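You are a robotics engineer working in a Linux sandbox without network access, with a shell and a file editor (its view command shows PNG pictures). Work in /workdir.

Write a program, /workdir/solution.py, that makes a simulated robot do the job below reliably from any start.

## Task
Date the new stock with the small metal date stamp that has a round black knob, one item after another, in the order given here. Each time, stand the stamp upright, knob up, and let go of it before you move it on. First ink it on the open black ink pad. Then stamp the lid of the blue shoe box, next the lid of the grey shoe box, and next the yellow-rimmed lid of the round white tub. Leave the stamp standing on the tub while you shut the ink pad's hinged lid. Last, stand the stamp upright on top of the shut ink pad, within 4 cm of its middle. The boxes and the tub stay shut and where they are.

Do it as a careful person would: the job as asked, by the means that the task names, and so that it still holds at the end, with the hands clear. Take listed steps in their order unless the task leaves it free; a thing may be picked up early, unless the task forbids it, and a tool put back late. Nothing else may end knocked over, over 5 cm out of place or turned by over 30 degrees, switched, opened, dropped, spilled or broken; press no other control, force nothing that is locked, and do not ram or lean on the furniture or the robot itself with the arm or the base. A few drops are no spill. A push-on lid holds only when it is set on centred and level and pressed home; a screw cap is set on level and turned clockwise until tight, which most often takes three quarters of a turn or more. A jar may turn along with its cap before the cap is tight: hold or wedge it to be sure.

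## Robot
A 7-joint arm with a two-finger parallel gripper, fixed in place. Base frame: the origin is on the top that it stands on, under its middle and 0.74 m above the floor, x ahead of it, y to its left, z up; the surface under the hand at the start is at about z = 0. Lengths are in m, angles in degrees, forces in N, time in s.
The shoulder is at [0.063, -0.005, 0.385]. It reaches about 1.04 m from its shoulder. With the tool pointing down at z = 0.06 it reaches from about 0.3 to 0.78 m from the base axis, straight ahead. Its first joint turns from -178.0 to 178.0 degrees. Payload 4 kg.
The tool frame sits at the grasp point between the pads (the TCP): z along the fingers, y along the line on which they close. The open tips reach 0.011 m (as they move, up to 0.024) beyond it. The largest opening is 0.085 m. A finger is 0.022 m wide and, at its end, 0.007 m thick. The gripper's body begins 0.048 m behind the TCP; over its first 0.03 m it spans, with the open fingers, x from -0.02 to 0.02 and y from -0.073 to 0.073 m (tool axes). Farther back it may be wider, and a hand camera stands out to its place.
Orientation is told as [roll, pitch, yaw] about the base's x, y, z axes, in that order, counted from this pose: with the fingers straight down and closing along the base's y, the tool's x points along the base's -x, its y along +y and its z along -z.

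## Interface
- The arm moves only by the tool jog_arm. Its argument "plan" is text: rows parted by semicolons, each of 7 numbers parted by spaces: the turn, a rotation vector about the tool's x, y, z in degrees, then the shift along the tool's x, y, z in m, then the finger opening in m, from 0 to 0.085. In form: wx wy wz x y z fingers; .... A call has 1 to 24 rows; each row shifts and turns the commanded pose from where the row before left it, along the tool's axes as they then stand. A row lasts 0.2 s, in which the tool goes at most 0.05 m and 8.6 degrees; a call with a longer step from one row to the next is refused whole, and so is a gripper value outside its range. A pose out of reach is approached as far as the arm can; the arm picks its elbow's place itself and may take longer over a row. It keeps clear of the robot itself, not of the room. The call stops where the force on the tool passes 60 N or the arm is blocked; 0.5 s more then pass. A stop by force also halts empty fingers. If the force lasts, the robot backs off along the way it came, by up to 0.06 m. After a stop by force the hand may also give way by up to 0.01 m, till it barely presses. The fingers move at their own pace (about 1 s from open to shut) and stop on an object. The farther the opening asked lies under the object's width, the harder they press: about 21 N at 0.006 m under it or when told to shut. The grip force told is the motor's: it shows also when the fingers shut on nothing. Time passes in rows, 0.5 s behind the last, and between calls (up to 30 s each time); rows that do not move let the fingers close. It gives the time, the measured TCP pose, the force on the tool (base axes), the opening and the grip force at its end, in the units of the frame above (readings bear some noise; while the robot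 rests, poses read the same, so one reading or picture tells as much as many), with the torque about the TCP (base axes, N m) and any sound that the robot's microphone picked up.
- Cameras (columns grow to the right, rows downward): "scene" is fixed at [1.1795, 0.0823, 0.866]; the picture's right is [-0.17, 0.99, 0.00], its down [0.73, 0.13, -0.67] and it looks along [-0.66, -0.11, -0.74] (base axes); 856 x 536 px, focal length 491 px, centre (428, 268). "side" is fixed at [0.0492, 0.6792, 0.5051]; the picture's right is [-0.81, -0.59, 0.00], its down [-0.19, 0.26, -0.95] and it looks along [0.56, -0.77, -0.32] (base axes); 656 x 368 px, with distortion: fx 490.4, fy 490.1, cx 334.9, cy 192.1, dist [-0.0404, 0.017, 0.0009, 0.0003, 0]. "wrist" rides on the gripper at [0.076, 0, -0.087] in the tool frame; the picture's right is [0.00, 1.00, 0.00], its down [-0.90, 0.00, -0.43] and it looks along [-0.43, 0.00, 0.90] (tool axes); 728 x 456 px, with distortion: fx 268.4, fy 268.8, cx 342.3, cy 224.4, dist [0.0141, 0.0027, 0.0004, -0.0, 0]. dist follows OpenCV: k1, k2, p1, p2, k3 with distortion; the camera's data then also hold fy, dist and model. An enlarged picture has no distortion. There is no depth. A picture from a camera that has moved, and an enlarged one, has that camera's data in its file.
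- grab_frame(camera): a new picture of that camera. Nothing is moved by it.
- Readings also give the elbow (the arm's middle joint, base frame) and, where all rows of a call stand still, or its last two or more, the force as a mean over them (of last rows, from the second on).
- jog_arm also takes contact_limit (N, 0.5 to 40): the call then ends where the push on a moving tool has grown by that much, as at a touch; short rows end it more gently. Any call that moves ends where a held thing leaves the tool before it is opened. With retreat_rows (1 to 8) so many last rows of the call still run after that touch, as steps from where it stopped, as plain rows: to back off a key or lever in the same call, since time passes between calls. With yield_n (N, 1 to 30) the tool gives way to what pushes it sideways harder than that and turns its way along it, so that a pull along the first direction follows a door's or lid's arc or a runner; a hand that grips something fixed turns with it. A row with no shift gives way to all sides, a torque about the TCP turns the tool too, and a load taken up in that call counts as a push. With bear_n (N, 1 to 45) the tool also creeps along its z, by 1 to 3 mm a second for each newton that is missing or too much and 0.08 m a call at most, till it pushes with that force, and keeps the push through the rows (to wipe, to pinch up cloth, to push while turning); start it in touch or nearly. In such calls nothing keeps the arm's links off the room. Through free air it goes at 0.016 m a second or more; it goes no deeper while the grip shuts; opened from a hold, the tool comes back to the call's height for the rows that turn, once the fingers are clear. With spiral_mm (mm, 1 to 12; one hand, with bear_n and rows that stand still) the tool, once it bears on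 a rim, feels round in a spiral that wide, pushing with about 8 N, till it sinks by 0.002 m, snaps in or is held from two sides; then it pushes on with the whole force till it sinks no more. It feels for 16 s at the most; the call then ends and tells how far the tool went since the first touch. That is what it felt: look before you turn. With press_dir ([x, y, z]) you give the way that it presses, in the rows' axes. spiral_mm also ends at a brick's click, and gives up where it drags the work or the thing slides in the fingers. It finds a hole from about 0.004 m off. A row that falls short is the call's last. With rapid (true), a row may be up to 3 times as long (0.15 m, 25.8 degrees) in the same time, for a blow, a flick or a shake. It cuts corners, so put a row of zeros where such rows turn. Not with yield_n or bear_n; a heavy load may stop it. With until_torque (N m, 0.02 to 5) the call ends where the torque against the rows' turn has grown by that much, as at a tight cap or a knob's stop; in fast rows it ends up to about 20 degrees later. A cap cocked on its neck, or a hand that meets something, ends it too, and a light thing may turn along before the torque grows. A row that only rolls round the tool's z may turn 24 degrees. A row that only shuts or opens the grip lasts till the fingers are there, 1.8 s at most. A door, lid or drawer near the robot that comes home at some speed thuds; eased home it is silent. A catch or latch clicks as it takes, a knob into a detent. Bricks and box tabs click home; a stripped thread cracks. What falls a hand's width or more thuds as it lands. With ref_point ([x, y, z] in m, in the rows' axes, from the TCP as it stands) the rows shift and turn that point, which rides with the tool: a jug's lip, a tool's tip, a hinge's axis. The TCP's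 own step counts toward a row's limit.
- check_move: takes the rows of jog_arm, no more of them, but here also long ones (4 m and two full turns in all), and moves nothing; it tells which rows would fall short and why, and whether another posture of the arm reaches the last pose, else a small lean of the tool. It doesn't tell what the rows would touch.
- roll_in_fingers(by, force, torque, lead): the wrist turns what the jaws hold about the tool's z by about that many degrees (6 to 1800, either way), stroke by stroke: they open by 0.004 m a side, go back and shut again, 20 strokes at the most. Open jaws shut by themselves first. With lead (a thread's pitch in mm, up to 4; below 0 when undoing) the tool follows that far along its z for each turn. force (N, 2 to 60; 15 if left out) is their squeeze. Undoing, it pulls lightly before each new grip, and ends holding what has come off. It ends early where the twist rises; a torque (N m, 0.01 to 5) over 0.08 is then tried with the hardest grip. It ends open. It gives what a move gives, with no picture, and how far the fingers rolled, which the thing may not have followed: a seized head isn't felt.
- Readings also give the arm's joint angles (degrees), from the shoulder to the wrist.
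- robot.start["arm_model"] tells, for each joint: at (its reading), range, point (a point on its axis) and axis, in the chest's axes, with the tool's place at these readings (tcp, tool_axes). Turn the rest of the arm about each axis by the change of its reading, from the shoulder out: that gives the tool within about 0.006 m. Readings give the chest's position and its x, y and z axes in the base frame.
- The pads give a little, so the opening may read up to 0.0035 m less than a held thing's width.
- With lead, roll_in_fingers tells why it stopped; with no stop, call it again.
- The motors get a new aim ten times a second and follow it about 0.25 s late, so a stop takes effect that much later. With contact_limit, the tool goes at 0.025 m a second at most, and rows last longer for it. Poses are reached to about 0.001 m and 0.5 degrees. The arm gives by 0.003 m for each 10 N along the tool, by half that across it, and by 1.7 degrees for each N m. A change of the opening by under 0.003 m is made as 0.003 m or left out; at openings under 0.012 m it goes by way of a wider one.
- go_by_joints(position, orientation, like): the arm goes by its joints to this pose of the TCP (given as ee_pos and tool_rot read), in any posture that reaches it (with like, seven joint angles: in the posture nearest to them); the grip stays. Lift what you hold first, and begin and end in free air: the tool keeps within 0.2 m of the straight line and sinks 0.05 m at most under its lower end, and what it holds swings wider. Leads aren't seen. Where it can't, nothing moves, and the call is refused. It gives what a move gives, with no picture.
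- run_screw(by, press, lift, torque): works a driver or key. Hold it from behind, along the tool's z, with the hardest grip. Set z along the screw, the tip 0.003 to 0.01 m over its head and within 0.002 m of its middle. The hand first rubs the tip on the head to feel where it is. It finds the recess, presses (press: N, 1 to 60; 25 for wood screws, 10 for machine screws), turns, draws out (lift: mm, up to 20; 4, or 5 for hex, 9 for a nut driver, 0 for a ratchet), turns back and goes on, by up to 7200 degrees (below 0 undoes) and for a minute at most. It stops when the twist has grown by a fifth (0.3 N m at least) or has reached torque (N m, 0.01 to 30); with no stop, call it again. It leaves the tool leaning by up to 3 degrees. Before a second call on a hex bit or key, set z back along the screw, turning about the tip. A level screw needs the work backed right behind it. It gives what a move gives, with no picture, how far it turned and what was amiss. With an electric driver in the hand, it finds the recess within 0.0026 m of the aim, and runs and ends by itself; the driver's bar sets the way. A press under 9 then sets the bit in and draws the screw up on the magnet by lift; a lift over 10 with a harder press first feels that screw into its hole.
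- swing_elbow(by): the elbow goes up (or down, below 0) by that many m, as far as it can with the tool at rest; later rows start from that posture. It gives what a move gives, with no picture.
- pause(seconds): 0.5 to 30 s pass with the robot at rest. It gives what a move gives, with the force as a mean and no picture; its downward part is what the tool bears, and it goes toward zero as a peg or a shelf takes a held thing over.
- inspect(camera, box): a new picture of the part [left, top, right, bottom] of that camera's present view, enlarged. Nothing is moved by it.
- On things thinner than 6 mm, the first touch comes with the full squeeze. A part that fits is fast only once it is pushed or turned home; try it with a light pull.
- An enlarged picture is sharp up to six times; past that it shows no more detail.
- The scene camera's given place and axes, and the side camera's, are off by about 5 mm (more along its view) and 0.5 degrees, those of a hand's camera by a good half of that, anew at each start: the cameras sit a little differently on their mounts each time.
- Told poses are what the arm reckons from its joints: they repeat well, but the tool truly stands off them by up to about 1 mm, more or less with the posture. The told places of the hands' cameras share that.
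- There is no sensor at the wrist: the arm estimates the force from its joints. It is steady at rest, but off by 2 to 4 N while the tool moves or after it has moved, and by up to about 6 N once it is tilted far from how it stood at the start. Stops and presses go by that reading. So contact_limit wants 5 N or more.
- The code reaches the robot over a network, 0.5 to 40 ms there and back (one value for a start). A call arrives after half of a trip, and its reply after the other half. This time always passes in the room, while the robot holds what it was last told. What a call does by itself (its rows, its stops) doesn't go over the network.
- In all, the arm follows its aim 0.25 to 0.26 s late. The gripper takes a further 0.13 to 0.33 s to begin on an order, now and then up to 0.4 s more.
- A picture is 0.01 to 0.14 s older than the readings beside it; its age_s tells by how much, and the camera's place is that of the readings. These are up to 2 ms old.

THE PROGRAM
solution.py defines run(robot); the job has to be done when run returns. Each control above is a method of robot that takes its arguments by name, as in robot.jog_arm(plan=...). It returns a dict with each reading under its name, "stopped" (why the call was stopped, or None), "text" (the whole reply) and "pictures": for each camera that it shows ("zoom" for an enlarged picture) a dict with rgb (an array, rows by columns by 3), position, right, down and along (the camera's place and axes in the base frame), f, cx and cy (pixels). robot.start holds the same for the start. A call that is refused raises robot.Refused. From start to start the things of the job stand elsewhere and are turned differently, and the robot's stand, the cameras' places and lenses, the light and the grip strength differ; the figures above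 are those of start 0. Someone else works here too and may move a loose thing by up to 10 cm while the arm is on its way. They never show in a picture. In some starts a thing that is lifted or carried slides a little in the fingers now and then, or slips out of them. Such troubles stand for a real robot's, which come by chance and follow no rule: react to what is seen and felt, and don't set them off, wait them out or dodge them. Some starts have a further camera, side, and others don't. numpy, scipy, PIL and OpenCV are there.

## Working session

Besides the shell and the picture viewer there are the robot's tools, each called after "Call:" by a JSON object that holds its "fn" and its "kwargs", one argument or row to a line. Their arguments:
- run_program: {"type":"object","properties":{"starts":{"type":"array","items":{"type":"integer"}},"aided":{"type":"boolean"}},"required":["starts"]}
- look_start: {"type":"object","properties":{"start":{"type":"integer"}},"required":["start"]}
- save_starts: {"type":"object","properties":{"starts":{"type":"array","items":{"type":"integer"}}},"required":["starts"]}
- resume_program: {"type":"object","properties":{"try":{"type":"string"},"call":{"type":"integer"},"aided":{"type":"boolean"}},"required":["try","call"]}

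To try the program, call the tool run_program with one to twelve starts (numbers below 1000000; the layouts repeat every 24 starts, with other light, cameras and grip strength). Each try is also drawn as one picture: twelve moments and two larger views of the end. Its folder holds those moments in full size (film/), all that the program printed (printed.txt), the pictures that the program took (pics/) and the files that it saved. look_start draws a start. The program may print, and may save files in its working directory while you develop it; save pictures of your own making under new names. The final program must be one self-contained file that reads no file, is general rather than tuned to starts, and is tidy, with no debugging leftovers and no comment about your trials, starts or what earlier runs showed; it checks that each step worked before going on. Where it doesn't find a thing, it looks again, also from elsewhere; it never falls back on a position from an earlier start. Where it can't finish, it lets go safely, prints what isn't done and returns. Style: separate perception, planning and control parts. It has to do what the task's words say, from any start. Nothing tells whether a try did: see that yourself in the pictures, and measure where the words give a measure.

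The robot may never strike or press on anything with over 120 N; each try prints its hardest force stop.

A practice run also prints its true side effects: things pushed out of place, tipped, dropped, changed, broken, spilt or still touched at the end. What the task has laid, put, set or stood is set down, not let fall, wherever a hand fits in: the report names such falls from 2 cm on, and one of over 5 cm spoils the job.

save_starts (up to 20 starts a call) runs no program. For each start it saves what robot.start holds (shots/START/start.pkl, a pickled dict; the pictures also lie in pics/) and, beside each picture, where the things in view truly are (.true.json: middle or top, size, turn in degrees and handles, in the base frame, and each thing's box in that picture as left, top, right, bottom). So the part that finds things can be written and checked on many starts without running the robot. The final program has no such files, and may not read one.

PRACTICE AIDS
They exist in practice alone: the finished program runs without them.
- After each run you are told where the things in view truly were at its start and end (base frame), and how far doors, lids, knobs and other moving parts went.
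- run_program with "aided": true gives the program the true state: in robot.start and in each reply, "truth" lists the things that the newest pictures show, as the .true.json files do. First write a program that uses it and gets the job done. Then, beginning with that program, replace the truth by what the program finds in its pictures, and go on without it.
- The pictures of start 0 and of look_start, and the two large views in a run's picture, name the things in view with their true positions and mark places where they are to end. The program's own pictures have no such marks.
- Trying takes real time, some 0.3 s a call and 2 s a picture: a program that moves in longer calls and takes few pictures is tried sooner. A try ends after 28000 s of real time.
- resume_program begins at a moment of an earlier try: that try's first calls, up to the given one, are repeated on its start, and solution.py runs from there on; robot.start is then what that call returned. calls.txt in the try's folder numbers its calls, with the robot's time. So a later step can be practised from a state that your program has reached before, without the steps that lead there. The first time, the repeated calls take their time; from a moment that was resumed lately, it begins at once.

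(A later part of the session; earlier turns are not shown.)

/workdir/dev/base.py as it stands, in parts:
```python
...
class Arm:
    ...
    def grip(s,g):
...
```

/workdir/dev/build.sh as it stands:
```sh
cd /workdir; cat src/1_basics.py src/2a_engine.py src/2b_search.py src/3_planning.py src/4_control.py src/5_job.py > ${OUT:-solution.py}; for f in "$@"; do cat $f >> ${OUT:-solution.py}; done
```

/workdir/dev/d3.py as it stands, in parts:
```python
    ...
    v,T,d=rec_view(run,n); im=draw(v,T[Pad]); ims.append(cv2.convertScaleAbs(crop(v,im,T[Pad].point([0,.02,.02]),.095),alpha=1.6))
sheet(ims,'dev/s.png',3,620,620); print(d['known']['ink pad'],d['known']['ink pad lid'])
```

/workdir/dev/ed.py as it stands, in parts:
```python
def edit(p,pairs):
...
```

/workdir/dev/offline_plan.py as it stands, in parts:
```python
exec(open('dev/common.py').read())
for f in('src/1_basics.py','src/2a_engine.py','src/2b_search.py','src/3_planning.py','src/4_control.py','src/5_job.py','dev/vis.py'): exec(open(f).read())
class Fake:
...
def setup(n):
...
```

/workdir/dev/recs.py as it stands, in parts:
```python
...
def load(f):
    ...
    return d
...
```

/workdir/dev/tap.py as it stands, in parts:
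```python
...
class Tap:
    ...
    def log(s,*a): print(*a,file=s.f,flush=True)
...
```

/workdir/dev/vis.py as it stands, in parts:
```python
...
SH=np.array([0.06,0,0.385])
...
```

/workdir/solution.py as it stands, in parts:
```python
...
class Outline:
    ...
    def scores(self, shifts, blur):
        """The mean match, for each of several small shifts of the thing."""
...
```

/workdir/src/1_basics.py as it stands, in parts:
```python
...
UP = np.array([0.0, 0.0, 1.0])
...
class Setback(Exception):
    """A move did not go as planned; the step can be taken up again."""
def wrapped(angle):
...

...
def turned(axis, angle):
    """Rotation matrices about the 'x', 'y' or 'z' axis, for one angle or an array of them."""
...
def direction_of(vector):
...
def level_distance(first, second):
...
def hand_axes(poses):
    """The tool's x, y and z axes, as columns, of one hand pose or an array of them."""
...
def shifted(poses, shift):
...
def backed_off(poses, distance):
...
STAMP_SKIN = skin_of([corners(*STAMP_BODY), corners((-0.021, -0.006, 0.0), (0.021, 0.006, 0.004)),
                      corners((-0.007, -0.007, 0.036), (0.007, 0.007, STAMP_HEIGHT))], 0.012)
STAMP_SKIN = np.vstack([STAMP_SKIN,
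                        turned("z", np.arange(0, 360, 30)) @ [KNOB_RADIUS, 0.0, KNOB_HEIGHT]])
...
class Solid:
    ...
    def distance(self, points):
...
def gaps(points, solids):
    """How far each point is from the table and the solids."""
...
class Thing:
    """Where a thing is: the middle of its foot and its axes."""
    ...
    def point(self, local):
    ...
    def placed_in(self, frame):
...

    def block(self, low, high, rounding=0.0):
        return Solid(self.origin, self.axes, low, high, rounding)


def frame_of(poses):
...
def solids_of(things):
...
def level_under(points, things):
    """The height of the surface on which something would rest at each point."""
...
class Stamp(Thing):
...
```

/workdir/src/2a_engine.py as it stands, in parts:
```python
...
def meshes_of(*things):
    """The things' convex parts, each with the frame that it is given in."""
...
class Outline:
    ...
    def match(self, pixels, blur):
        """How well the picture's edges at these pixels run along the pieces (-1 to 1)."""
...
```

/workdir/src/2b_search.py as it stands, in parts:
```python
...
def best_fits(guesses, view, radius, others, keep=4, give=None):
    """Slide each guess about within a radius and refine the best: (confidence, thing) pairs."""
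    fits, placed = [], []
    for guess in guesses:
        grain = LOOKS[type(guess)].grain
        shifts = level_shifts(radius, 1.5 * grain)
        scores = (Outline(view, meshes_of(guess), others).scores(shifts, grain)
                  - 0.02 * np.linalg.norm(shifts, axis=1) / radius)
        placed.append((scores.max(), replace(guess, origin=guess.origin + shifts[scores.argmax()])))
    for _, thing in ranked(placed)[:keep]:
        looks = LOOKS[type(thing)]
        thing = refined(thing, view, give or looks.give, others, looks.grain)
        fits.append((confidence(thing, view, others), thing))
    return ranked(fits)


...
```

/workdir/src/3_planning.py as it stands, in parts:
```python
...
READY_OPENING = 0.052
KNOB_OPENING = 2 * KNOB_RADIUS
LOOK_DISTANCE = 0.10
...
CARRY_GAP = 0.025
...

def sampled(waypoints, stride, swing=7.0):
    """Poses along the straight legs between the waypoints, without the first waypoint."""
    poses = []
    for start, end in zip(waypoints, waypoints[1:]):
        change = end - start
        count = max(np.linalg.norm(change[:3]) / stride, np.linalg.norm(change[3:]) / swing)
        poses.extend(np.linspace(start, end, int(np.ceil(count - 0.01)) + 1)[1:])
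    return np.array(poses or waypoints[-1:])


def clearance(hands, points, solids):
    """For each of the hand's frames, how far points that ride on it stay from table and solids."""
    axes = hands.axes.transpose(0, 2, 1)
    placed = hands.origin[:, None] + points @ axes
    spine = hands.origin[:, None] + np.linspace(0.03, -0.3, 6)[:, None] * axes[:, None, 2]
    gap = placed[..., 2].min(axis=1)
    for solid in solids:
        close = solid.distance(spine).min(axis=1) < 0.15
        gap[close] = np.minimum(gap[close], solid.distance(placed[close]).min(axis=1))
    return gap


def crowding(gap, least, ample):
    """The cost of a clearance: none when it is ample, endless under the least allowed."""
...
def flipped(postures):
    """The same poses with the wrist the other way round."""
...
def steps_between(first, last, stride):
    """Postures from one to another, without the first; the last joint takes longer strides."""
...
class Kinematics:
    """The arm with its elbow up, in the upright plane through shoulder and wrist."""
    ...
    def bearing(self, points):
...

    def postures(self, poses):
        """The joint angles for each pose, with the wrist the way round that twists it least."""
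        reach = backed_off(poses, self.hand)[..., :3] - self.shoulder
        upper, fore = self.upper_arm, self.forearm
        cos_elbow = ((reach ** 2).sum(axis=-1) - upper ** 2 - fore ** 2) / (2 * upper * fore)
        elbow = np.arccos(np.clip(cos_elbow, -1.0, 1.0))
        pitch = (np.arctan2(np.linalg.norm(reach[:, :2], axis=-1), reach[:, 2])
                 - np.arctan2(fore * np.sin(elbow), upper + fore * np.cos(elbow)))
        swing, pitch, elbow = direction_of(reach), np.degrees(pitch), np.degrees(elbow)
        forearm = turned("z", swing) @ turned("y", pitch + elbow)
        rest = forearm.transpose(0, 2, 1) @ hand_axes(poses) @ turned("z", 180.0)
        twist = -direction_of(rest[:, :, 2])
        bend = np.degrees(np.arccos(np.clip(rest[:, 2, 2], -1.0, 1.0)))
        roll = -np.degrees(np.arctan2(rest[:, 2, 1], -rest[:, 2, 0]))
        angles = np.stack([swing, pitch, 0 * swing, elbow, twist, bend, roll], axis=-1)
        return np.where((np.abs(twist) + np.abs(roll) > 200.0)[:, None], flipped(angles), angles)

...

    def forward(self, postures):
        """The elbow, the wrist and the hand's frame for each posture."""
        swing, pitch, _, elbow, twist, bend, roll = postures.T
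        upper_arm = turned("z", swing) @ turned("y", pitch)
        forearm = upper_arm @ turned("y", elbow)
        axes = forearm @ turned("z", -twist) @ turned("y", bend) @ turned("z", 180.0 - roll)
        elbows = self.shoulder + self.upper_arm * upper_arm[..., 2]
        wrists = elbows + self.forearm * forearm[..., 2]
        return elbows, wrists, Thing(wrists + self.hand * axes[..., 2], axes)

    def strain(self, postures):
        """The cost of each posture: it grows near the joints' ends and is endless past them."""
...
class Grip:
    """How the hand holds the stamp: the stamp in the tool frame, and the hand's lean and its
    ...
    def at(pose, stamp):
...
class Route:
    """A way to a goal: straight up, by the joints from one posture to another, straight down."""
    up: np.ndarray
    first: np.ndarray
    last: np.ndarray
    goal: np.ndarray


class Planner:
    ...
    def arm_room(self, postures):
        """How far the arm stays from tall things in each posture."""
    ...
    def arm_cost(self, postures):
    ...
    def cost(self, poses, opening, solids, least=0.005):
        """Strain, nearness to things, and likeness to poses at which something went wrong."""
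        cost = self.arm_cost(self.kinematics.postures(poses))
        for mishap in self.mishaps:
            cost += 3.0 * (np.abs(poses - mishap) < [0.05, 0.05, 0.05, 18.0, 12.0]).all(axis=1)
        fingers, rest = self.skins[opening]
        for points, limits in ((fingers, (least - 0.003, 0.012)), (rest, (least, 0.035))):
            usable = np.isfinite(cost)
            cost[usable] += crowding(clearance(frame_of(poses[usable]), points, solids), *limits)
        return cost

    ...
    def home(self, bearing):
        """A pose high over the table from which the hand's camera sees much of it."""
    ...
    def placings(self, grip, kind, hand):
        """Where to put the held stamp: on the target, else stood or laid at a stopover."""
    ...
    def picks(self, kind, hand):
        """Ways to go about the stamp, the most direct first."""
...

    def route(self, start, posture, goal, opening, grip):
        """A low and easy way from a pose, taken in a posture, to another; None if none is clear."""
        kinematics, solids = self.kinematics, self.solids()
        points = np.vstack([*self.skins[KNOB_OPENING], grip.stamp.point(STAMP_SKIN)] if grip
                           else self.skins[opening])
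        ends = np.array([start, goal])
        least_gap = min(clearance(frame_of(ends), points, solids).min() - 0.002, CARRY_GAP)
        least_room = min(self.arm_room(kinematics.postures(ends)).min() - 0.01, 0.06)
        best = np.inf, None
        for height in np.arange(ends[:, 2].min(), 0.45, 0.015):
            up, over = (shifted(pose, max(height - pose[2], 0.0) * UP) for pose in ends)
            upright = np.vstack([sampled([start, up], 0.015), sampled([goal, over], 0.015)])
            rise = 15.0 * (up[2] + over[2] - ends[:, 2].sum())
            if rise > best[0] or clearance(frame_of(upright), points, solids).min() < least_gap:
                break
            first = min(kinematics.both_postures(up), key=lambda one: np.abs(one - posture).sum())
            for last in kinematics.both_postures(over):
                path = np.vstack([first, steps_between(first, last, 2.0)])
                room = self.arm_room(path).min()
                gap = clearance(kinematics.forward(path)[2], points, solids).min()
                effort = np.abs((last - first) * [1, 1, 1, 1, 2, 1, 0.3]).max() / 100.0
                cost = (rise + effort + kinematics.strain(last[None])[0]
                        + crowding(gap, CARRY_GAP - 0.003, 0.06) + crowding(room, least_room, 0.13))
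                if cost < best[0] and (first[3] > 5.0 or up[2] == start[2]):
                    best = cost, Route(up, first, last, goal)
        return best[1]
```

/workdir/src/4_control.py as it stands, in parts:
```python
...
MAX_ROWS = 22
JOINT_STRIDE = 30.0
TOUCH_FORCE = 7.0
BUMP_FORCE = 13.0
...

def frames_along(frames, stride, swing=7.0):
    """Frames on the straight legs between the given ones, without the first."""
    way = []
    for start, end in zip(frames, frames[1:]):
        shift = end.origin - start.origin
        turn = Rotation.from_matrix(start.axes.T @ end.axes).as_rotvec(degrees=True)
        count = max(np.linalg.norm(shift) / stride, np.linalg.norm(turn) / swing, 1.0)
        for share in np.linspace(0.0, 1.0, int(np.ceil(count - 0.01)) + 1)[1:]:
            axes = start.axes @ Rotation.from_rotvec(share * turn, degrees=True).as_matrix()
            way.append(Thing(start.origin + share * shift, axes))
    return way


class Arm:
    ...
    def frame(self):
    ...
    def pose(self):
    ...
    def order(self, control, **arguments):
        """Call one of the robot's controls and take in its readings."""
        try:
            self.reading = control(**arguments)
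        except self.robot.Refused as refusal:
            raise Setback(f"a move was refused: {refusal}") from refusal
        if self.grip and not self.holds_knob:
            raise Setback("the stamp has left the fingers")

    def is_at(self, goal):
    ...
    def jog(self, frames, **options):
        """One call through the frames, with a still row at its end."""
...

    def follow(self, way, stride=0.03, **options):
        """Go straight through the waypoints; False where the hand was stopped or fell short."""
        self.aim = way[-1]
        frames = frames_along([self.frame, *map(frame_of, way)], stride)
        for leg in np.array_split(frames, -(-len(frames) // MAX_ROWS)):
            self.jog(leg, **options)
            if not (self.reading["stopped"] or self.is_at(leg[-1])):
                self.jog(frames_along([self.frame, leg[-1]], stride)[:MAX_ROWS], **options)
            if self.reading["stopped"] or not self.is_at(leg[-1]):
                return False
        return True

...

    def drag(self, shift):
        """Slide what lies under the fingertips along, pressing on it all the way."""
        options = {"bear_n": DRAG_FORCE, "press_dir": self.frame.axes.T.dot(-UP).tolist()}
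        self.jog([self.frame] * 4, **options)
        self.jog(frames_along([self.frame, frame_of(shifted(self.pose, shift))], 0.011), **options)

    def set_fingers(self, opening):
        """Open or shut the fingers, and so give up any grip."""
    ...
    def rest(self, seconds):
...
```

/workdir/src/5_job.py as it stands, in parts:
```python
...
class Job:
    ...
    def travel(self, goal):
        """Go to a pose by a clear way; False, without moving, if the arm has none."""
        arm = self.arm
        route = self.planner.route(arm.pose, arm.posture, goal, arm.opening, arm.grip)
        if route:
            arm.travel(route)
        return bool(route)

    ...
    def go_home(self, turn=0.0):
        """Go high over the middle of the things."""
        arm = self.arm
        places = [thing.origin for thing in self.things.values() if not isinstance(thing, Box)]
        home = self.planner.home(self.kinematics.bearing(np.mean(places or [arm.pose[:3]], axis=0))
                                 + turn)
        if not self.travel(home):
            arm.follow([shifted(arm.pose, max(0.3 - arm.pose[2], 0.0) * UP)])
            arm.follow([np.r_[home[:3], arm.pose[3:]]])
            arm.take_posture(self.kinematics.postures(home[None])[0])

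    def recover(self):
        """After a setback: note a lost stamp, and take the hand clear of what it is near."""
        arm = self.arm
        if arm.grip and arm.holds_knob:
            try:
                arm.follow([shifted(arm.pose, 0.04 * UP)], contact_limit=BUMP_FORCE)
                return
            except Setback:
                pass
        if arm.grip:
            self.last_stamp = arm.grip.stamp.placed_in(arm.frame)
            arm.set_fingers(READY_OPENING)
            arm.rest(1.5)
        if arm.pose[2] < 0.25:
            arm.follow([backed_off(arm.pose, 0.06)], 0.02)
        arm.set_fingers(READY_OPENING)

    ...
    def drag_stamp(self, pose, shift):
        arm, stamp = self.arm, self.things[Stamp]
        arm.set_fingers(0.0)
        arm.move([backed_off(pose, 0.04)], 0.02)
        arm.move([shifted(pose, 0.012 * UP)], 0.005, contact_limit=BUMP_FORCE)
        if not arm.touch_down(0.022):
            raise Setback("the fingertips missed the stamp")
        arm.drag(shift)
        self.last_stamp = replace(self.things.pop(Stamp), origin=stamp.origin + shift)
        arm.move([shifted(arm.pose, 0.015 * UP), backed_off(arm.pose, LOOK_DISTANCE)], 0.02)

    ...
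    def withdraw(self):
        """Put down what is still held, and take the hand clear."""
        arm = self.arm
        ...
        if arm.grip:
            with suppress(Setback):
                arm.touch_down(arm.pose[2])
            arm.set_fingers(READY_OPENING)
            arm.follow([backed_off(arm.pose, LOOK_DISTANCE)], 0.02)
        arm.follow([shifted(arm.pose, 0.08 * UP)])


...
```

View /workdir/runs/010_start12/film.png

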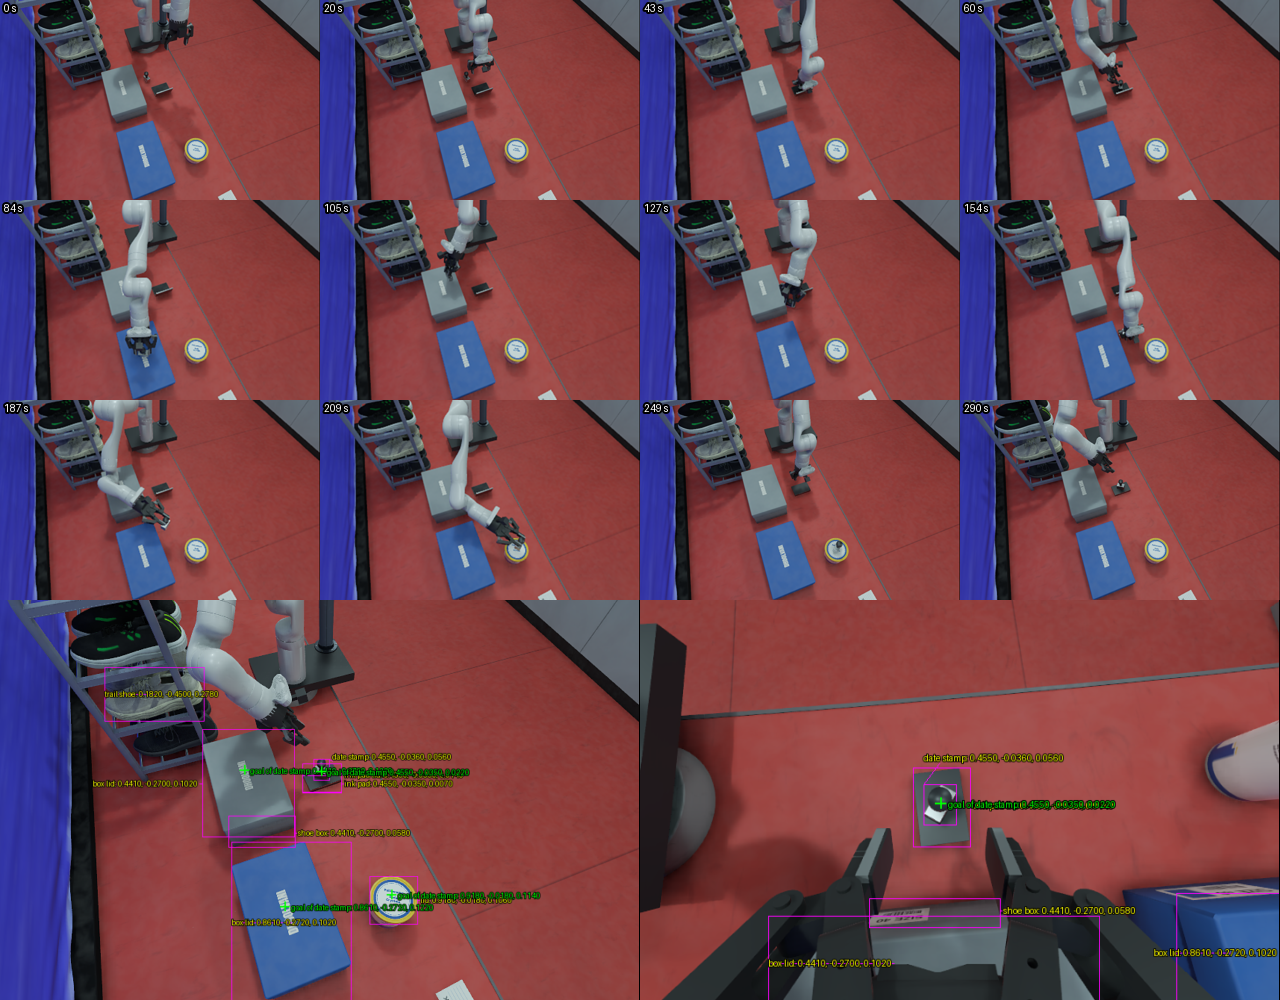

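```bash
cd /workdir; python3 - <<'E'
import re,glob
for f in sorted(glob.glob('runs/0*/log.txt')):
    for l in open(f):
        m=re.match(r'\s+(\d+) (go_|jog).*?\] \S+ \[([-\d, ]+)\]',l)
        if m:
            q=eval(m.group(3))
            if len(q)==7 and abs(q[4])>85 and m.group(2)=='go_': print(f,l[:130].strip())
E
cat > dev/probe_flip.py <<'E'

import pickle
def run(robot):
    st=pickle.load(open('/workdir/shots/12/start.pkl','rb')) if False else None
    K=Kinematics.__new__(Kinematics); K.__dict__.update({k:np.array(v) for k,v in KD.items()})
    def go(q):
        q=np.array(q,float); hand=K.forward(q)[2]
        turn = Rotation.from_matrix(hand.axes @ np.diag([-1.0, 1.0, -1.0]))
        try:
            r=robot.go_by_joints(position=hand.origin.tolist(), like=q.tolist(),orientation=turn.as_euler("xyz", degrees=True).tolist())
            print(q.tolist(),'OK',r['clock'],r['joint angles'],r['ee_pos'],r['stopped']); return True
        except robot.Refused as e: print(q.tolist(),np.round(hand.origin,3),'REFUSED',e); return False
    a=np.array([-21,48,0,77,77,-3,-35.]); d=np.array([-12.5,-8.7,0,19,28,-24,0])
    for s in (1,2,3):
        if go(a+s*d): go(a)
    for s in (.25,.5,.75,1,1.25,1.5,2,2.5): go(a+s*d)
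E
python3 - <<'E'
exec(open('/workdir/dev/lib.py').read())
import pickle
K=Kinematics(pickle.load(open('/workdir/shots/12/start.pkl','rb')))
open('/workdir/dev/kd.py','w').write('\nKD='+repr({k:np.array(v).tolist() for k,v in K.__dict__.items()})+'\n')
E
bash dev/build.sh dev/kd.py dev/probe_flip.py
```

```text
runs/009_start5/log.txt 46 go_ 79.6 [0.939, -0.087, 0.2307] [2.8, 56.5, -174.9] 0.0292 [-8, 62, 2, 63, -100, 10, 106] [1, -1, -3]
runs/009_start5/log.txt 47 go_ 81.6 [0.8802, -0.1744, 0.2301] [-0.1, 50.0, 156.7] 0.0292 [-9, 57, -3, 69, -109, -14, 101] [2, 0, -4]
runs/009_start5/log.txt 50 go_ 84.6 [0.9406, -0.156, 0.2796] [-9.1, 58.7, 154.8] 0.0292 [-8, 59, 0, 62, -88, -5, 78] [0, -2, -4]
runs/009_start5/log.txt 82 go_ 136.4 [0.5023, -0.1266, 0.2652] [-0.1, 49.9, 115.7] 0.0292 [15, 30, 1, 124, -101, -49, 34] [2, 2, -4]
runs/009_start5/log.txt 86 go_ 140.1 [0.5467, -0.2161, 0.2402] [-0.1, 49.8, 115.3] 0.0292 [1, 36, 2, 118, -88, -42, 34] [0, 2, -4]
runs/009_start5/log.txt 93 go_ 149.4 [0.5022, -0.1334, 0.2243] [-0.4, 69.9, 115.5] 0.052 [23, 52, 1, 126, -87, -69, 2] [2, 1, -5]
runs/009_start5/log.txt 116 go_ 182.4 [0.9994, 0.032, 0.2312] [4.3, 68.0, 161.7] 0.0292 [12, 76, -1, 40, -88, -32, 76] [2, 0, -4]
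runs/009_start5/log.txt 117 go_ 184.4 [1.0495, 0.0209, 0.2456] [-0.2, 69.9, 161.1] 0.0292 [9, 84, 0, 20, -106, -27, 98] [2, -1, -5]
runs/009_start5/log.txt 153 go_ 247.5 [0.9811, 0.0505, 0.4415] [-10.3, 72.6, -161.1] 0.0292 [-8, 60, 2, 42, 101, -38, -96] [3, -6, -3]
runs/010_start12/log.txt 118 go_ 186.3 [0.7635, -0.1374, 0.2219] [-0.8, 78.1, -142.0] 0.0295 [-35, 68, 0, 77, -96, 71, 144] [-3, 0, -1]
runs/010_start13/log.txt 37 go_ 57.3 [0.5176, -0.0346, 0.1649] [0.0, 35.1, -139.7] 0.0525 [-26, 38, -1, 124, 93, -31, -33] [1, 0, 0]
```

Call:
{"fn": "resume_program", "kwargs": {
  "try": "010_start12",
  "call": 172
}}

```text
start 12: the program ran to its end; ended at 286 s after 12 calls; force stops 0; side effects: dater is still touched; picture: runs/011_start12/film.png
truly, at the start (base frame, m): date stamp middle [0.351, -0.098, 0.041], turned 19.0 degrees; ink pad middle [0.455, -0.035, 0.007], turned -88.0 degrees; box lid middle [0.861, -0.27, 0.102], turned 180.0 degrees; box lid middle [0.441, -0.27, 0.102], turned 180.0 degrees; lid middle [0.918, -0.018, 0.106], turned 59.0 degrees; ink pad lid middle [0.509, -0.033, 0.04], turned to 110.1 degrees (shut 0.0, open 180.0)
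truly, at the end (base frame, m): date stamp middle [0.303, -0.066, 0.223], turned -139.0 degrees; ink pad middle [0.455, -0.035, 0.007], turned -88.0 degrees; box lid middle [0.861, -0.272, 0.102], turned -180.0 degrees; box lid middle [0.441, -0.27, 0.102], turned 180.0 degrees; lid middle [0.918, -0.018, 0.106], turned 59.0 degrees; ink pad lid middle [0.455, -0.035, 0.014], turned to -0.0 degrees (shut 0.0, open 180.0); shoe box middle [0.441, -0.27, 0.058], turned 180.0 degrees; trail shoe middle [0.181, -0.438, 0.278], turned -89.0 degrees; green-striped trainer middle [0.182, -0.431, 0.447], turned -90.0 degrees; mesh trainer middle [0.171, -0.438, 0.101], turned -89.0 degrees; trail shoe middle [0.068, -0.44, 0.277], turned -91.0 degrees
truly, parts that move: ink pad lid turns from 0 (shut) to 180 (open) degrees: 110.1 at the start, -0 to 110.1 on the way, -0 at the end
[-33.5, 39.3, 0.0, 96.0, 105.0, -27.0, -35.0] [ 0.682 -0.249  0.265] REFUSED it found no way there; nothing moved
[-46.0, 30.6, 0.0, 115.0, 133.0, -51.0, -35.0] [ 0.441 -0.142  0.234] REFUSED it found no way there; nothing moved
[-58.5, 21.900000000000002, 0.0, 134.0, 161.0, -75.0, -35.0] OK 272.9 [-56.7, 22.0, 2.5, 134.0, 160.9, -75.5, -33.9] [0.1741, -0.0004, 0.2998] None
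[-21.0, 48.0, 0.0, 77.0, 77.0, -3.0, -35.0] [ 0.837 -0.281  0.312] REFUSED it found no way there; nothing moved
[-24.125, 45.825, 0.0, 81.75, 84.0, -9.0, -35.0] OK 277.9 [-24.9, 45.8, -1.2, 81.8, 83.1, -8.4, -33.5] [0.8062, -0.281, 0.3037] None
[-27.25, 43.65, 0.0, 86.5, 91.0, -15.0, -35.0] OK 278.9 [-27.9, 43.7, -1.1, 86.6, 90.7, -14.3, -34.1] [0.7707, -0.2759, 0.2925] None
[-30.375, 41.475, 0.0, 91.25, 98.0, -21.0, -35.0] OK 280.0 [-30.1, 41.5, 0.6, 91.0, 98.4, -21.6, -35.6] [0.7292, -0.2646, 0.2793] None
[-33.5, 39.3, 0.0, 96.0, 105.0, -27.0, -35.0] OK 281.0 [-32.5, 39.2, 1.7, 96.2, 103.6, -27.8, -34.1] [0.6816, -0.2495, 0.2658] None
[-36.625, 37.125, 0.0, 100.75, 112.0, -33.0, -35.0] OK 282.1 [-35.8, 37.2, 1.5, 100.7, 111.0, -33.9, -34.2] [0.6286, -0.2284, 0.252] None
[-39.75, 34.95, 0.0, 105.5, 119.0, -39.0, -35.0] OK 283.1 [-38.7, 35.0, 1.9, 105.5, 117.8, -40.0, -34.1] [0.5699, -0.2031, 0.2416] None
[-46.0, 30.6, 0.0, 115.0, 133.0, -51.0, -35.0] OK 284.5 [-44.7, 30.8, 2.0, 114.8, 132.3, -52.1, -34.1] [0.441, -0.1416, 0.2339] None
[-52.25, 26.25, 0.0, 124.5, 147.0, -63.0, -35.0] OK 286.0 [-50.6, 26.0, 2.2, 124.6, 146.5, -63.5, -34.0] [0.3054, -0.0713, 0.2526] None
```

```bash
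cd /workdir; cat > /tmp/e.py <<'E'
exec(open('dev/ed.py').read())
edit('1_basics.py',[('''    def block(self, low''','''    def moved(self, shift):
        return replace(self, origin=self.origin + shift)

    def block(self, low''')])
edit('3_planning.py',[
('''    def postures(self, poses):
        """The joint angles for each pose, with the wrist the way round that twists it least."""
        reach = backed_off(poses, self.hand)[..., :3] - self.shoulder
''','''    def postures(self, hands):
        """The joint angles for each hand frame, the wrist the way round that twists it least."""
        reach = hands.origin - self.hand * hands.axes[..., 2] - self.shoulder
'''),
('reach[:, :2], axis=-1), reach[:, 2])','reach[..., :2], axis=-1), reach[..., 2])'),
('''        rest = forearm.transpose(0, 2, 1) @ hand_axes(poses) @ turned("z", 180.0)
        twist = -direction_of(rest[:, :, 2])
        bend = np.degrees(np.arccos(np.clip(rest[:, 2, 2], -1.0, 1.0)))
        roll = -np.degrees(np.arctan2(rest[:, 2, 1], -rest[:, 2, 0]))
''','''        rest = forearm.swapaxes(-1, -2) @ hands.axes @ turned("z", 180.0)
        twist = -direction_of(rest[..., 2])
        bend = np.degrees(np.arccos(np.clip(rest[..., 2, 2], -1.0, 1.0)))
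        roll = -np.degrees(np.arctan2(rest[..., 2, 1], -rest[..., 2, 0]))
'''),
(('''        return np.where((np.abs(twist)''','    def forward('),'''        twisted = np.abs(twist) + np.abs(roll) > 200.0
        return np.where(twisted[..., None], flipped(angles), angles)

'''),
('self.arm_cost(self.kinematics.postures(poses))','self.arm_cost(self.kinematics.postures(frame_of(poses)))'),
(('def sampled(','def clearance('),''),
('''    up: np.ndarray
    first''','''    rise: float
    first'''),
(('    def route(',None),'''    def route(self, hand, posture, goal, opening, grip):
        """A low and easy way from the hand's frame and posture to a pose; None if none is clear."""
        kinematics, solids = self.kinematics, self.solids()
        points = np.vstack([*self.skins[KNOB_OPENING], grip.stamp.point(STAMP_SKIN)] if grip
                           else self.skins[opening])
        ends = Thing(np.array([hand.origin, goal[:3]]), np.array([hand.axes, hand_axes(goal)]))
        least_gap = min(clearance(ends, points, solids).min() - 0.002, CARRY_GAP)
        least_room = min(self.arm_room(kinematics.postures(ends)).min() - 0.01, 0.06)
        best = np.inf, None
        for height in np.arange(ends.origin[:, 2].min(), 0.45, 0.015):
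            rises = np.maximum(height - ends.origin[:, 2], 0.0)
            tops = ends.moved(rises[:, None] * UP)
            if 15.0 * rises.sum() > best[0] or clearance(tops, points, solids).min() < least_gap:
                break
            first, over = kinematics.postures(tops)
            first = min(first, flipped(first), key=lambda one: np.abs(one - posture).sum())
            for last in (over, flipped(over)):
                path = np.vstack([first, steps_between(first, last, 2.0)])
                room = self.arm_room(path).min()
                gap = clearance(kinematics.forward(path)[2], points, solids).min()
                effort = np.abs((last - first) * [1, 1, 1, 1, 2, 1, 0.3]).max() / 100.0
                cost = (15.0 * rises.sum() + effort + kinematics.strain(last[None])[0]
                        + crowding(gap, CARRY_GAP - 0.003, 0.06) + crowding(room, least_room, 0.13))
                if cost < best[0] and (first[3] > 5.0 or not rises[0]):
                    best = cost, Route(rises[0], first, last, goal)
        return best[1]

'''),
])
edit('4_control.py',[
(('    def follow(','    def drag('),'''    def follow(self, way, stride, **options):
        """Go straight through the frames; False where the hand was stopped or fell short."""
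        frames = frames_along([self.frame, *way], stride)
        for leg in np.array_split(frames, -(-len(frames) // MAX_ROWS)):
            self.jog(leg, **options)
            if not (self.reading["stopped"] or self.is_at(leg[-1])):
                self.jog(frames_along([self.frame, leg[-1]], stride)[:MAX_ROWS], **options)
            if self.reading["stopped"] or not self.is_at(leg[-1]):
                return False
        return True

    def move(self, poses, stride=0.03, **options):
        self.aim = poses[-1]
        if not self.follow(map(frame_of, poses), stride, **options):
            raise Setback("the hand was stopped on its way")

    def shift(self, shift, stride=0.03, **options):
        """Shift the hand without turning it; False where it was stopped or fell short."""
        return self.follow([self.frame.moved(shift)], stride, **options)

    def back_off(self, distance):
        return self.shift(-distance * self.frame.axes[:, 2], 0.02)

    def take_posture(self, posture, halvings=3):
        """Go by the joints, which keeps the elbow on top; a refused step is taken in halves."""
        hand = self.kinematics.forward(posture)[2]
        turn = Rotation.from_matrix(hand.axes @ np.diag([-1.0, 1.0, -1.0]))
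        try:
            self.order(self.robot.go_by_joints, position=hand.origin.tolist(),
                       orientation=turn.as_euler("xyz", degrees=True).tolist(),
                       like=posture.tolist())
        except Refusal:
            if not halvings:
                raise
            self.take_posture((self.posture + posture) / 2, halvings - 1)
            self.take_posture(posture, halvings - 1)
        if self.reading["stopped"]:
            raise Setback("the arm was stopped on its way")

    def travel(self, route):
        self.aim = route.goal
        if route.rise > 0.002 and not self.shift(route.rise * UP):
            raise Setback("the hand was stopped as it rose")
        for posture in steps_between(route.first, route.last, JOINT_STRIDE):
            self.take_posture(posture)
        if not self.is_at(frame_of(route.goal)):
            self.move([route.goal])

    def touch_down(self, depth, stride=0.004):
        """Creep down by up to a depth; True where the hand met something."""
        self.aim = shifted(self.pose, -depth * UP)
        return not self.shift(-depth * UP, stride, contact_limit=TOUCH_FORCE)

'''),
('frames_along([self.frame, frame_of(shifted(self.pose, shift))], 0.011)','frames_along([self.frame, self.frame.moved(shift)], 0.011)'),
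('raise Setback(f"a move was refused: {refusal}") from refusal','raise Refusal(f"a move was refused: {refusal}") from refusal'),
('def frames_along(','''class Refusal(Setback):
    """The robot would not make a move."""


def frames_along('''),
])
edit('5_job.py',[
('self.planner.route(arm.pose, arm.posture','self.planner.route(arm.frame, arm.posture'),
('''            arm.follow([shifted(arm.pose, max(0.3 - arm.pose[2], 0.0) * UP)])
            arm.follow([np.r_[home[:3], arm.pose[3:]]])
            arm.take_posture(self.kinematics.postures(home[None])[0])
''','''            arm.shift(max(0.3 - arm.pose[2], 0.0) * UP)
            arm.shift(home[:3] - arm.pose[:3])
            arm.take_posture(self.kinematics.postures(frame_of(home)))
'''),
('''            try:
                arm.follow([shifted(arm.pose, 0.04 * UP)], contact_limit=BUMP_FORCE)
                return
            except Setback:
                pass
''','''            with suppress(Setback):
                arm.shift(0.04 * UP, contact_limit=BUMP_FORCE)
        if arm.grip and arm.holds_knob:
            return
'''),
('arm.follow([backed_off(arm.pose, 0.06)], 0.02)','arm.back_off(0.06)'),
('''            arm.follow([backed_off(arm.pose, LOOK_DISTANCE)], 0.02)
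        arm.follow([shifted(arm.pose, 0.08 * UP)])''','''            arm.back_off(LOOK_DISTANCE)
        arm.shift(0.08 * UP)'''),
('replace(self.things.pop(Stamp), origin=stamp.origin + shift)','self.things.pop(Stamp).moved(shift)'),
('''        arm, stamp = self.arm, self.things[Stamp]
        arm.set_fingers(0.0)''','''        arm = self.arm
        arm.set_fingers(0.0)'''),
])
edit('2b_search.py',[('replace(guess, origin=guess.origin + shifts[scores.argmax()])','guess.moved(shifts[scores.argmax()])')])
E
python3 /tmp/e.py; grep -n "sampled\|both_postures\|\.follow(" src/*.py; bash dev/build.sh dev/tap.py; python3 -m pyflakes solution.py 2>/dev/null | head; cat dev/offline_plan.py
```

```text
src/4_control.py:98:        if not self.follow(map(frame_of, poses), stride, **options):
src/4_control.py:103:        return self.follow([self.frame.moved(shift)], stride, **options)
exec(open('dev/common.py').read())
for f in('src/1_basics.py','src/2a_engine.py','src/2b_search.py','src/3_planning.py','src/4_control.py','src/5_job.py','dev/vis.py'): exec(open(f).read())
class Fake:
    def __init__(s,st): s.start=st
def setup(n):
    s,k=shot(n); j=Job(Fake(s)); T=true_things(k)
    err=[round(1000*np.linalg.norm(j.things[k].origin-T[k].origin)) if k in j.things else None for k in KINDS]
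    j.things.update(T); j.planner.note_table(); return j,err
if __name__=='__main__':
  for n in range(int(sys.argv[1]),int(sys.argv[2])):
    t0=time.time(); j,err=setup(n); pl=j.planner; K=j.kinematics; line=f'{n} {err} '
    hand=pl.viewpoints(j.things[Pad],.27,4)[0]; j4=0; post=K.postures(hand[None])[0]
    assert np.allclose(K.forward(post)[2].axes,hand_axes(hand)) and np.allclose(K.forward(flipped(post))[2].origin,hand[:3])
    def go(goal,op,grip):
        global hand,j4
        global post
        r=pl.route(hand,post,goal,op,grip)
        if r: j4=max(j4,r.first[3],r.last[3]); post=r.last; fl=np.abs(r.last-r.first)[4]>120
        hand=goal; return ('F' if fl else '') if r else '!'
    for i,kind in enumerate((Pad,BlueBox,GreyBox,Tub,Pad)):
        if i==4:
            sw=pl.lid_sweeps(hand); line+=' lid(%d,%d)'%(K.swing(sw[0][0]),sw[0][0][4])+go(sw[0][0],READY_OPENING,None); j.things[Pad]=replace(j.things[Pad],lid_angle=0.)
        mv=next(pl.picks(kind,hand)); f=go(backed_off(mv.pose,.1),READY_OPENING,None); hand=mv.pose
        g=Grip.at(mv.pose,j.things.pop(Stamp)); pc=next(pl.placings(g,kind,hand)); lo=pl.lookouts(pc.pose,g); f+=go(lo[0],0.,g); f+=go(shifted(pc.pose,.02*UP),0.,g)
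        j.things[Stamp]=g.stamp.placed_in(frame_of(pc.pose)); hand=backed_off(pc.pose,.1)
        line+=' %s[L%d %d>%d o%d c%.0f+%.0f%s%s%s]'%(kind.__name__[0],mv.pose[4],K.swing(mv.pose),K.swing(pc.pose),1000*level_distance(j.things[Stamp].origin,j.things[kind].origin),pl.arm_cost(K.postures(mv.pose[None]))[0],pl.arm_cost(K.postures(pc.pose[None]))[0],'' if pc.on_target else ' STOPOVER','' if len(lo)>1 else ' NOLOOK',f)
    print(line,'J4',round(j4),'%.0fs'%(time.time()-t0),flush=True)
```

```bash
cd /workdir; sed -i -e 's/K.postures(hand\[None\])\[0\]/K.postures(frame_of(hand))/; s/pl.route(hand,/pl.route(frame_of(hand),/; s/K.postures(mv.pose\[None\])/K.postures(frame_of(mv.pose[None]))/; s/K.postures(pc.pose\[None\])/K.postures(frame_of(pc.pose[None]))/' dev/offline_plan.py
export OMP_NUM_THREADS=1; (python3 dev/offline_plan.py 0 10 > /tmp/a.txt 2>&1 & python3 dev/offline_plan.py 10 20 > /tmp/b.txt 2>&1; wait); cat /tmp/a.txt /tmp/b.txt
```

```text
0 [2, 13, 4, 7, 3]  P[L-20 40>-20 o0 c0+0] B[L25 20>0 o0 c0+0] G[L35 0>-50 o0 c0+0] T[L35 -50>-30 o0 c0+0] lid(-25,-10) P[L15 -20>-20 o0 c0+0] J4 124 10s
1 [5, 8, 2, 4, 14]  P[L-30 0>-60 o0 c0+0] B[L-35 -50>140 o0 c0+1] G[L25 -20>-60 o0 c1+1] T[L25 -60>-10 o0 c1+0] lid(-89,-10) P[L30 -30>50 o0 c0+0] J4 125 11s
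2 [9, 7, 7, 9, 13]  P[L10 90>70 o0 c0+1] B[L25 60>20 o0 c0+0] G[L20 20>-30 o59 c0+0] T[L50 -110>10 o0 c1+0F] lid(58,10) P[L50 10>30 o0 c0+0] J4 126 10s
3 [13, 3, 7, 7, 8]  P[L-20 -60>-60 o0 c0+0] B[L15 -60>-10 o0 c0+0] G[L25 40>-70 o0 c0+1] T[L25 -70>0 o0 c1+0] lid(-48,-10) P[L30 20>70 o0 c0+0] J4 123 10s
4 [9, 8, 9, 16, 2]  P[L-20 -30>-50 o0 c0+0] B[L25 50>10 o0 c0+0] G[L25 10>-39 o0 c0+0] T[L40 -50>0 o0 c0+0] lid(11,0) P[L40 10>20 o0 c0+0] J4 124 10s
5 [9, 4, 6, 5, 9]  P[L-30 0>-130 o0 c0+0] B[L50 50>-10 o0 c0+0F] G[L50 -10>-40 o0 c0+0F] T[L70 -40>0 o0 c0+0] lid(-57,30) P[L65 0>0 o0 c1+0] J4 126 9s
6 [1, 7, 4, 6, 0]  P[L-10 0>10 o0 c0+0] B[L25 40>-50 o0 c0+0] G[L25 -50>-80 o0 c0+1] T[L20 -80>-40 o0 c1+0] lid(-31,0) P[L0 -30>-30 o0 c0+0] J4 122 12s
7 [15, 6, 14, 19, 18]  P[L25 40>30 o0 c0+0] B[L-10 0>0 o0 c0+0] G[L-20 0>-79 o0 c0+0] T[L-20 -79>-39 o0 c0+0] lid(-110,0) P[L0 -40>-40 o0 c0+0] J4 124 12s
8 [6, 3, 6, 6, 5]  P[L-20 -80>30 o0 c0+0] B[L25 0>0 o0 c0+0] G[L25 10>-60 o0 c0+0] T[L45 -70>0 o0 c1+0] lid(24,-10) P[L40 0>-20 o0 c1+0] J4 133 10s
9 [6, 3, 8, 4, 4]  P[L-15 -70>0 o0 c0+0] B[L20 10>10 o0 c0+0] G[L15 0>-70 o0 c0+0] T[L25 -80>-10 o0 c0+0] lid(-7,0) P[L25 0>10 o0 c0+0] J4 122 11s
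10 [4, 6, 3, 4, 4]  P[L-20 -80>-40 o0 c0+0] B[L0 -40>-40 o0 c0+0] G[L-15 -50>-60 o29 c0+1] T[L-15 -60>-49 o0 c1+0] lid(-60,10) P[L5 -39>-40 o0 c0+0] J4 120 13s
11 [8, 7, 3, 6, 4]  P[L-10 -80>-40 o0 c1+0] B[L30 -40>-10 o0 c0+0] G[L35 -30>-60 o0 c0+0] T[L35 -60>-40 o0 c0+0] lid(-41,-10) P[L15 -40>-20 o0 c0+0] J4 123 11s
12 [9, 14, 8, 15, 5]  P[L-20 60>10 o0 c0+0] B[L30 70>0 o0 c0+0] G[L40 -29>-49 o0 c0+0] T[L35 -50>-10 o0 c0+0] lid(8,-10) P[L35 -10>70 o0 c0+0] J4 122 10s
13 [13, 16, 12, 5, 19]  P[L-25 -50>0 o0 c0+0] B[L35 40>0 o0 c0+0] G[L45 -30>-50 o0 c0+0] T[L25 -70>-20 o0 c0+0] lid(8,-10) P[L20 -10>0 o0 c0+0] J4 124 10s
14 [6, 6, 5, 5, 6]  P[L5 -80>-70 o0 c0+0] B[L15 -70>0 o0 c0+0] G[L20 20>-70 o0 c0+0] T[L20 -70>0 o0 c0+0] lid(-8,0) P[L25 10>9 o0 c0+0] J4 123 11s
15 [7, 3, 5, 3, 4]  P[L-20 -60>-70 o0 c1+0] B[L20 60>-30 o0 c0+0] G[L20 -30>-60 o29 c0+1] T[L20 -60>10 o0 c1+0] lid(17,30) P[L20 29>40 o0 c0+0] J4 122 11s
16 [13, 2, 11, 11, 11]  P[L-30 50>100 o0 c0+0] B[L35 40>0 o0 c0+0F] G[L35 0>-50 o0 c0+0] T[L60 -60>0 o0 c0+0] lid(-7,0) P[L60 0>-20 o0 c0+0] J4 128 9s
17 [11, 15, 9, 7, 2]  P[L-25 80>0 o0 c0+0] B[L20 60>10 o0 c0+0] G[L25 -30>-70 o0 c0+0] T[L30 -70>-10 o0 c1+0] lid(-17,0) P[L30 -10>70 o0 c0+0] J4 123 10s
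18 [8, 3, 10, 15, 17]  P[L30 50>50 o0 c0+0] B[L20 59>0 o0 c0+0] G[L30 0>-60 o0 c0+1] T[L30 -60>-10 o0 c1+0] lid(71,10) P[L15 10>30 o0 c0+0] J4 122 10s
19 [11, 8, 12, 2, 1]  P[L10 70>40 o0 c0+0] B[L20 10>-10 o0 c0+0] G[L25 -20>-70 o0 c0+1] T[L35 -70>0 o0 c0+0] lid(-64,0) P[L35 0>-40 o0 c0+0] J4 126 11s
```

```bash
cd /workdir; cat > dev/lying.py <<'E'
import sys
args=sys.argv[1:]; __name__='x'
exec(open('dev/offline_plan.py').read())
def sample(j,rng):
    T=j.things; order=[Pad,BlueBox,GreyBox,Tub,Pad]
    while True:
        i=rng.integers(4); a,b=T[order[i]].origin,T[order[i+1]].origin
        p=a+(b-a)*rng.uniform()+np.r_[rng.normal(0,.045,2),0]
        side=rng.uniform()<.15
        ax=turned('z',rng.uniform(0,360))@turned('x',90. if side else 88.)@turned('z',90. if side else 0.)
        others=[t for k,t in T.items() if k is not Stamp]
        lev=float(level_under(p,others))
        if 0<lev<.05: continue
        st=Stamp(p-ax@[0,0,.03],ax); sk=st.point(STAMP_SKIN); st=st.moved((lev-sk[:,2].min()+.0005)*UP)
        if gaps(st.point(STAMP_SKIN),solids_of(others)).min()<0: continue
        return st,order[i+1],lev
def simulate(j,st,kind):
    pl,K=j.planner,j.kinematics; j.things[Stamp]=st
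    hand=pl.home(K.bearing(st.origin)); post=K.postures(frame_of(hand)); out=''
    def go(goal,op,grip):
        nonlocal hand,post
        r=pl.route(frame_of(hand),post,goal,op,grip)
        if r: hand,post=goal,r.last
        return bool(r)
    for _ in range(7):
        mv=next((m for m in pl.picks(kind,hand) if go(backed_off(m.pose,.1),READY_OPENING,None)),None)
        if mv is None: return out+' NOPICK'
        if mv.drag_to is not None:
            j.things[Stamp]=j.things[Stamp].moved(mv.drag_to[:3]-mv.pose[:3]); out+=' drag%d'%(100*level_distance(mv.drag_to,mv.pose)); hand=backed_off(mv.drag_to,.1); continue
        hand=mv.pose; post=min(K.postures(frame_of(hand)),flipped(K.postures(frame_of(hand))),key=lambda q:np.abs(q-post).sum())
        g=Grip.at(mv.pose,j.things.pop(Stamp))
        pc=next((m for m in pl.placings(g,kind,hand) if go(shifted(m.pose,.02*UP),0.,g)),None)
        if pc is None: return out+' NOPLACE'
        j.things[Stamp]=g.stamp.placed_in(frame_of(pc.pose)); hand=backed_off(pc.pose,.1)
        if pc.on_target: return out+' L%d ok'%mv.pose[4]
        out+=' L%d '%mv.pose[4]+('stand' if j.things[Stamp].upright else 'lay')
    return out+' LOOP'
if args and args[0]!='-':
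  for n in range(int(args[0]),int(args[1])):
    j,_=setup(n); rng=np.random.default_rng(n)
    for c in range(int(args[2])):
        st,kind,lev=sample(j,rng); t0=time.time()
        wall=np.min([s.distance(st.point(STAMP_SKIN)).min() for s in solids_of([t for k,t in j.things.items() if k is not Stamp and (lev==0)])] or [9])
        print(n,c,kind.__name__,np.round(st.knob,2).tolist(),'r%.2f'%level_distance(st.knob,SH),'dir%d'%wrapped(direction_of(st.axes[:,2])-j.kinematics.bearing(st.knob)),'wall%d'%(1000*wall),simulate(j,st,kind),'%.0fs'%(time.time()-t0),flush=True)
E
export OMP_NUM_THREADS=1; (timeout 500 python3 dev/lying.py 0 10 12 > /tmp/la.txt 2>&1 & timeout 500 python3 dev/lying.py 10 20 12 > /tmp/lb.txt 2>&1; wait); cat /tmp/la.txt /tmp/lb.txt > /tmp/l.txt; wc -l /tmp/l.txt; grep -c " ok" /tmp/l.txt; grep -c drag /tmp/l.txt; grep -c lay /tmp/l.txt; grep -v " ok" /tmp/l.txt
```

```text
240 /tmp/l.txt
231
23
102
0 11 Pad [0.59, -0.08, 0.02] r0.54 dir-107 wall0  NOPLACE 1s
2 6 Pad [0.6, 0.71, 0.02] r0.89 dir36 wall21  drag8 NOPICK 1s
5 1 Pad [1.06, 0.08, 0.13] r1.00 dir46 wall9000  NOPICK 0s
9 0 GreyBox [0.6, -0.13, 0.02] r0.56 dir-106 wall0  NOPICK 0s
9 1 Pad [1.01, 0.17, 0.02] r0.97 dir13 wall28  NOPICK 0s
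9 2 BlueBox [0.71, -0.01, 0.02] r0.65 dir-167 wall0  NOPICK 0s
9 7 Tub [0.72, 0.11, 0.02] r0.67 dir-154 wall5  NOPLACE 1s
16 0 Tub [1.04, 0.07, 0.13] r0.99 dir-27 wall9000  NOPICK 0s
19 11 Tub [0.94, 0.08, 0.13] r0.89 dir65 wall9000  NOPICK 0s
```

```bash
cd /workdir; cut -d' ' -f10- /tmp/l.txt | sed -e 's/ [0-9]*s$//' -e 's/L-[0-9]*/L-/g; s/L[0-9][0-9]*/L+/g; s/drag[0-9]*/drag/g' | sort | uniq -c | sort -rn; grep drag /tmp/l.txt
```

```text
     82  L- ok
     55  L+ lay L- ok
     30  L+ ok
     20  L+ lay L+ ok
     12  L- lay L+ ok
     10  drag L- ok
      7  drag L+ lay L- ok
      6  NOPICK
      4  L- lay L- ok
      3  drag L+ ok
      2  NOPLACE
      2  L- stand L- ok
      2  L- stand L+ ok
      2  L+ lay L- stand L+ ok
      1  drag drag L- lay L+ ok
      1  drag NOPICK
      1  drag L- lay L+ ok
1 7 Tub [0.6, -0.1, 0.02] r0.55 dir-50 wall13  drag13 L-20 ok 1s
2 6 Pad [0.6, 0.71, 0.02] r0.89 dir36 wall21  drag8 NOPICK 1s
3 10 BlueBox [0.49, -0.11, 0.02] r0.44 dir-125 wall20  drag19 L-20 ok 1s
3 11 GreyBox [0.53, -0.18, 0.02] r0.50 dir-173 wall6  drag24 L30 ok 1s
4 9 Tub [0.64, -0.21, 0.02] r0.61 dir-41 wall9  drag23 L-10 ok 1s
5 0 Tub [0.97, 0.02, 0.02] r0.91 dir46 wall9  drag19 L10 lay L-20 ok 1s
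5 5 BlueBox [0.9, 0.04, 0.02] r0.84 dir153 wall9  drag14 L-30 ok 1s
5 7 Tub [0.96, -0.04, 0.02] r0.90 dir56 wall14  drag18 L10 lay L-10 ok 1s
5 10 BlueBox [0.98, -0.2, 0.14] r0.94 dir68 wall9000  drag13 L30 lay L-10 ok 1s
6 5 BlueBox [0.75, 0.15, 0.02] r0.70 dir59 wall8  drag8 L30 lay L-10 ok 1s
7 4 Tub [0.33, 0.01, 0.02] r0.27 dir-138 wall6  drag6 drag24 L-20 lay L35 ok 2s
8 5 BlueBox [0.82, 0.03, 0.02] r0.76 dir6 wall14  drag13 L20 lay L-15 ok 2s
11 9 Tub [0.75, 0.05, 0.02] r0.69 dir-23 wall0  drag19 L-10 ok 1s
13 0 Pad [0.63, -0.03, 0.02] r0.57 dir-106 wall3  drag8 L45 ok 1s
13 5 Pad [0.65, -0.04, 0.02] r0.59 dir-101 wall17  drag6 L40 ok 1s
14 9 BlueBox [0.73, -0.01, 0.02] r0.67 dir-2 wall5  drag22 L-10 ok 1s
14 11 GreyBox [0.59, -0.11, 0.02] r0.54 dir-107 wall15  drag10 L10 lay L-10 ok 2s
15 8 Tub [0.63, -0.09, 0.02] r0.58 dir-72 wall10  drag17 L10 lay L-10 ok 2s
16 3 GreyBox [0.88, -0.36, 0.14] r0.90 dir-80 wall9000  drag20 L-10 lay L55 ok 2s
16 6 Tub [0.83, 0.03, 0.02] r0.77 dir147 wall9  drag10 L-30 ok 1s
17 4 GreyBox [0.64, -0.19, 0.02] r0.61 dir1 wall6  drag20 L-10 ok 1s
18 10 Tub [0.56, -0.09, 0.02] r0.51 dir176 wall12  drag19 L-20 ok 1s
19 2 Tub [0.62, -0.12, 0.02] r0.57 dir-94 wall3  drag18 L-10 ok 1s
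```

```bash
cd /workdir; cat > dev/lying_case.py <<'E'
import sys
cases=[tuple(map(int,a.split(':'))) for a in sys.argv[1:]]; sys.argv=['x','-']
exec(open('dev/lying.py').read())
ims=[]
for n,c in cases:
    j,_=setup(n); rng=np.random.default_rng(n)
    for _ in range(c+1): st,kind,lev=sample(j,rng)
    im=np.full((400,400,3),255,np.uint8); o=st.knob
    P=lambda p:(np.array([200,200])+(p[...,:2]-o[:2])*[1,-1]*800).astype(np.int32)
    for k,t in list(j.things.items())+[(None,st)]:
        if k is Stamp: continue
        for m,f in meshes_of(t): cv2.polylines(im,[cv2.convexHull(P(f.point(m.vertices)))],True,(0,0,255) if k is None else (0,0,0),1)
    cv2.line(im,tuple(P(o).tolist()),tuple(P(SH).tolist()),(200,200,0),1)
    res=simulate(j,st,kind); cv2.putText(im,f'{n}:{c} {res}',(5,15),0,.5,(255,0,0)); ims.append(im); print(n,c,res)
while len(ims)%3: ims.append(0*ims[0])
cv2.imwrite('dev/s.png',np.vstack([np.hstack(ims[i:i+3]) for i in range(0,len(ims),3)]))
E
OMP_NUM_THREADS=1 python3 dev/lying_case.py 0:11 2:6 5:1 9:0 9:1 9:2 9:7 16:0 19:11
```

```text
0 11  NOPLACE
2 6  drag8 NOPICK
5 1  NOPICK
9 0  NOPICK
9 1  NOPICK
9 2  NOPICK
9 7  NOPLACE
16 0  NOPICK
19 11  NOPICK
```

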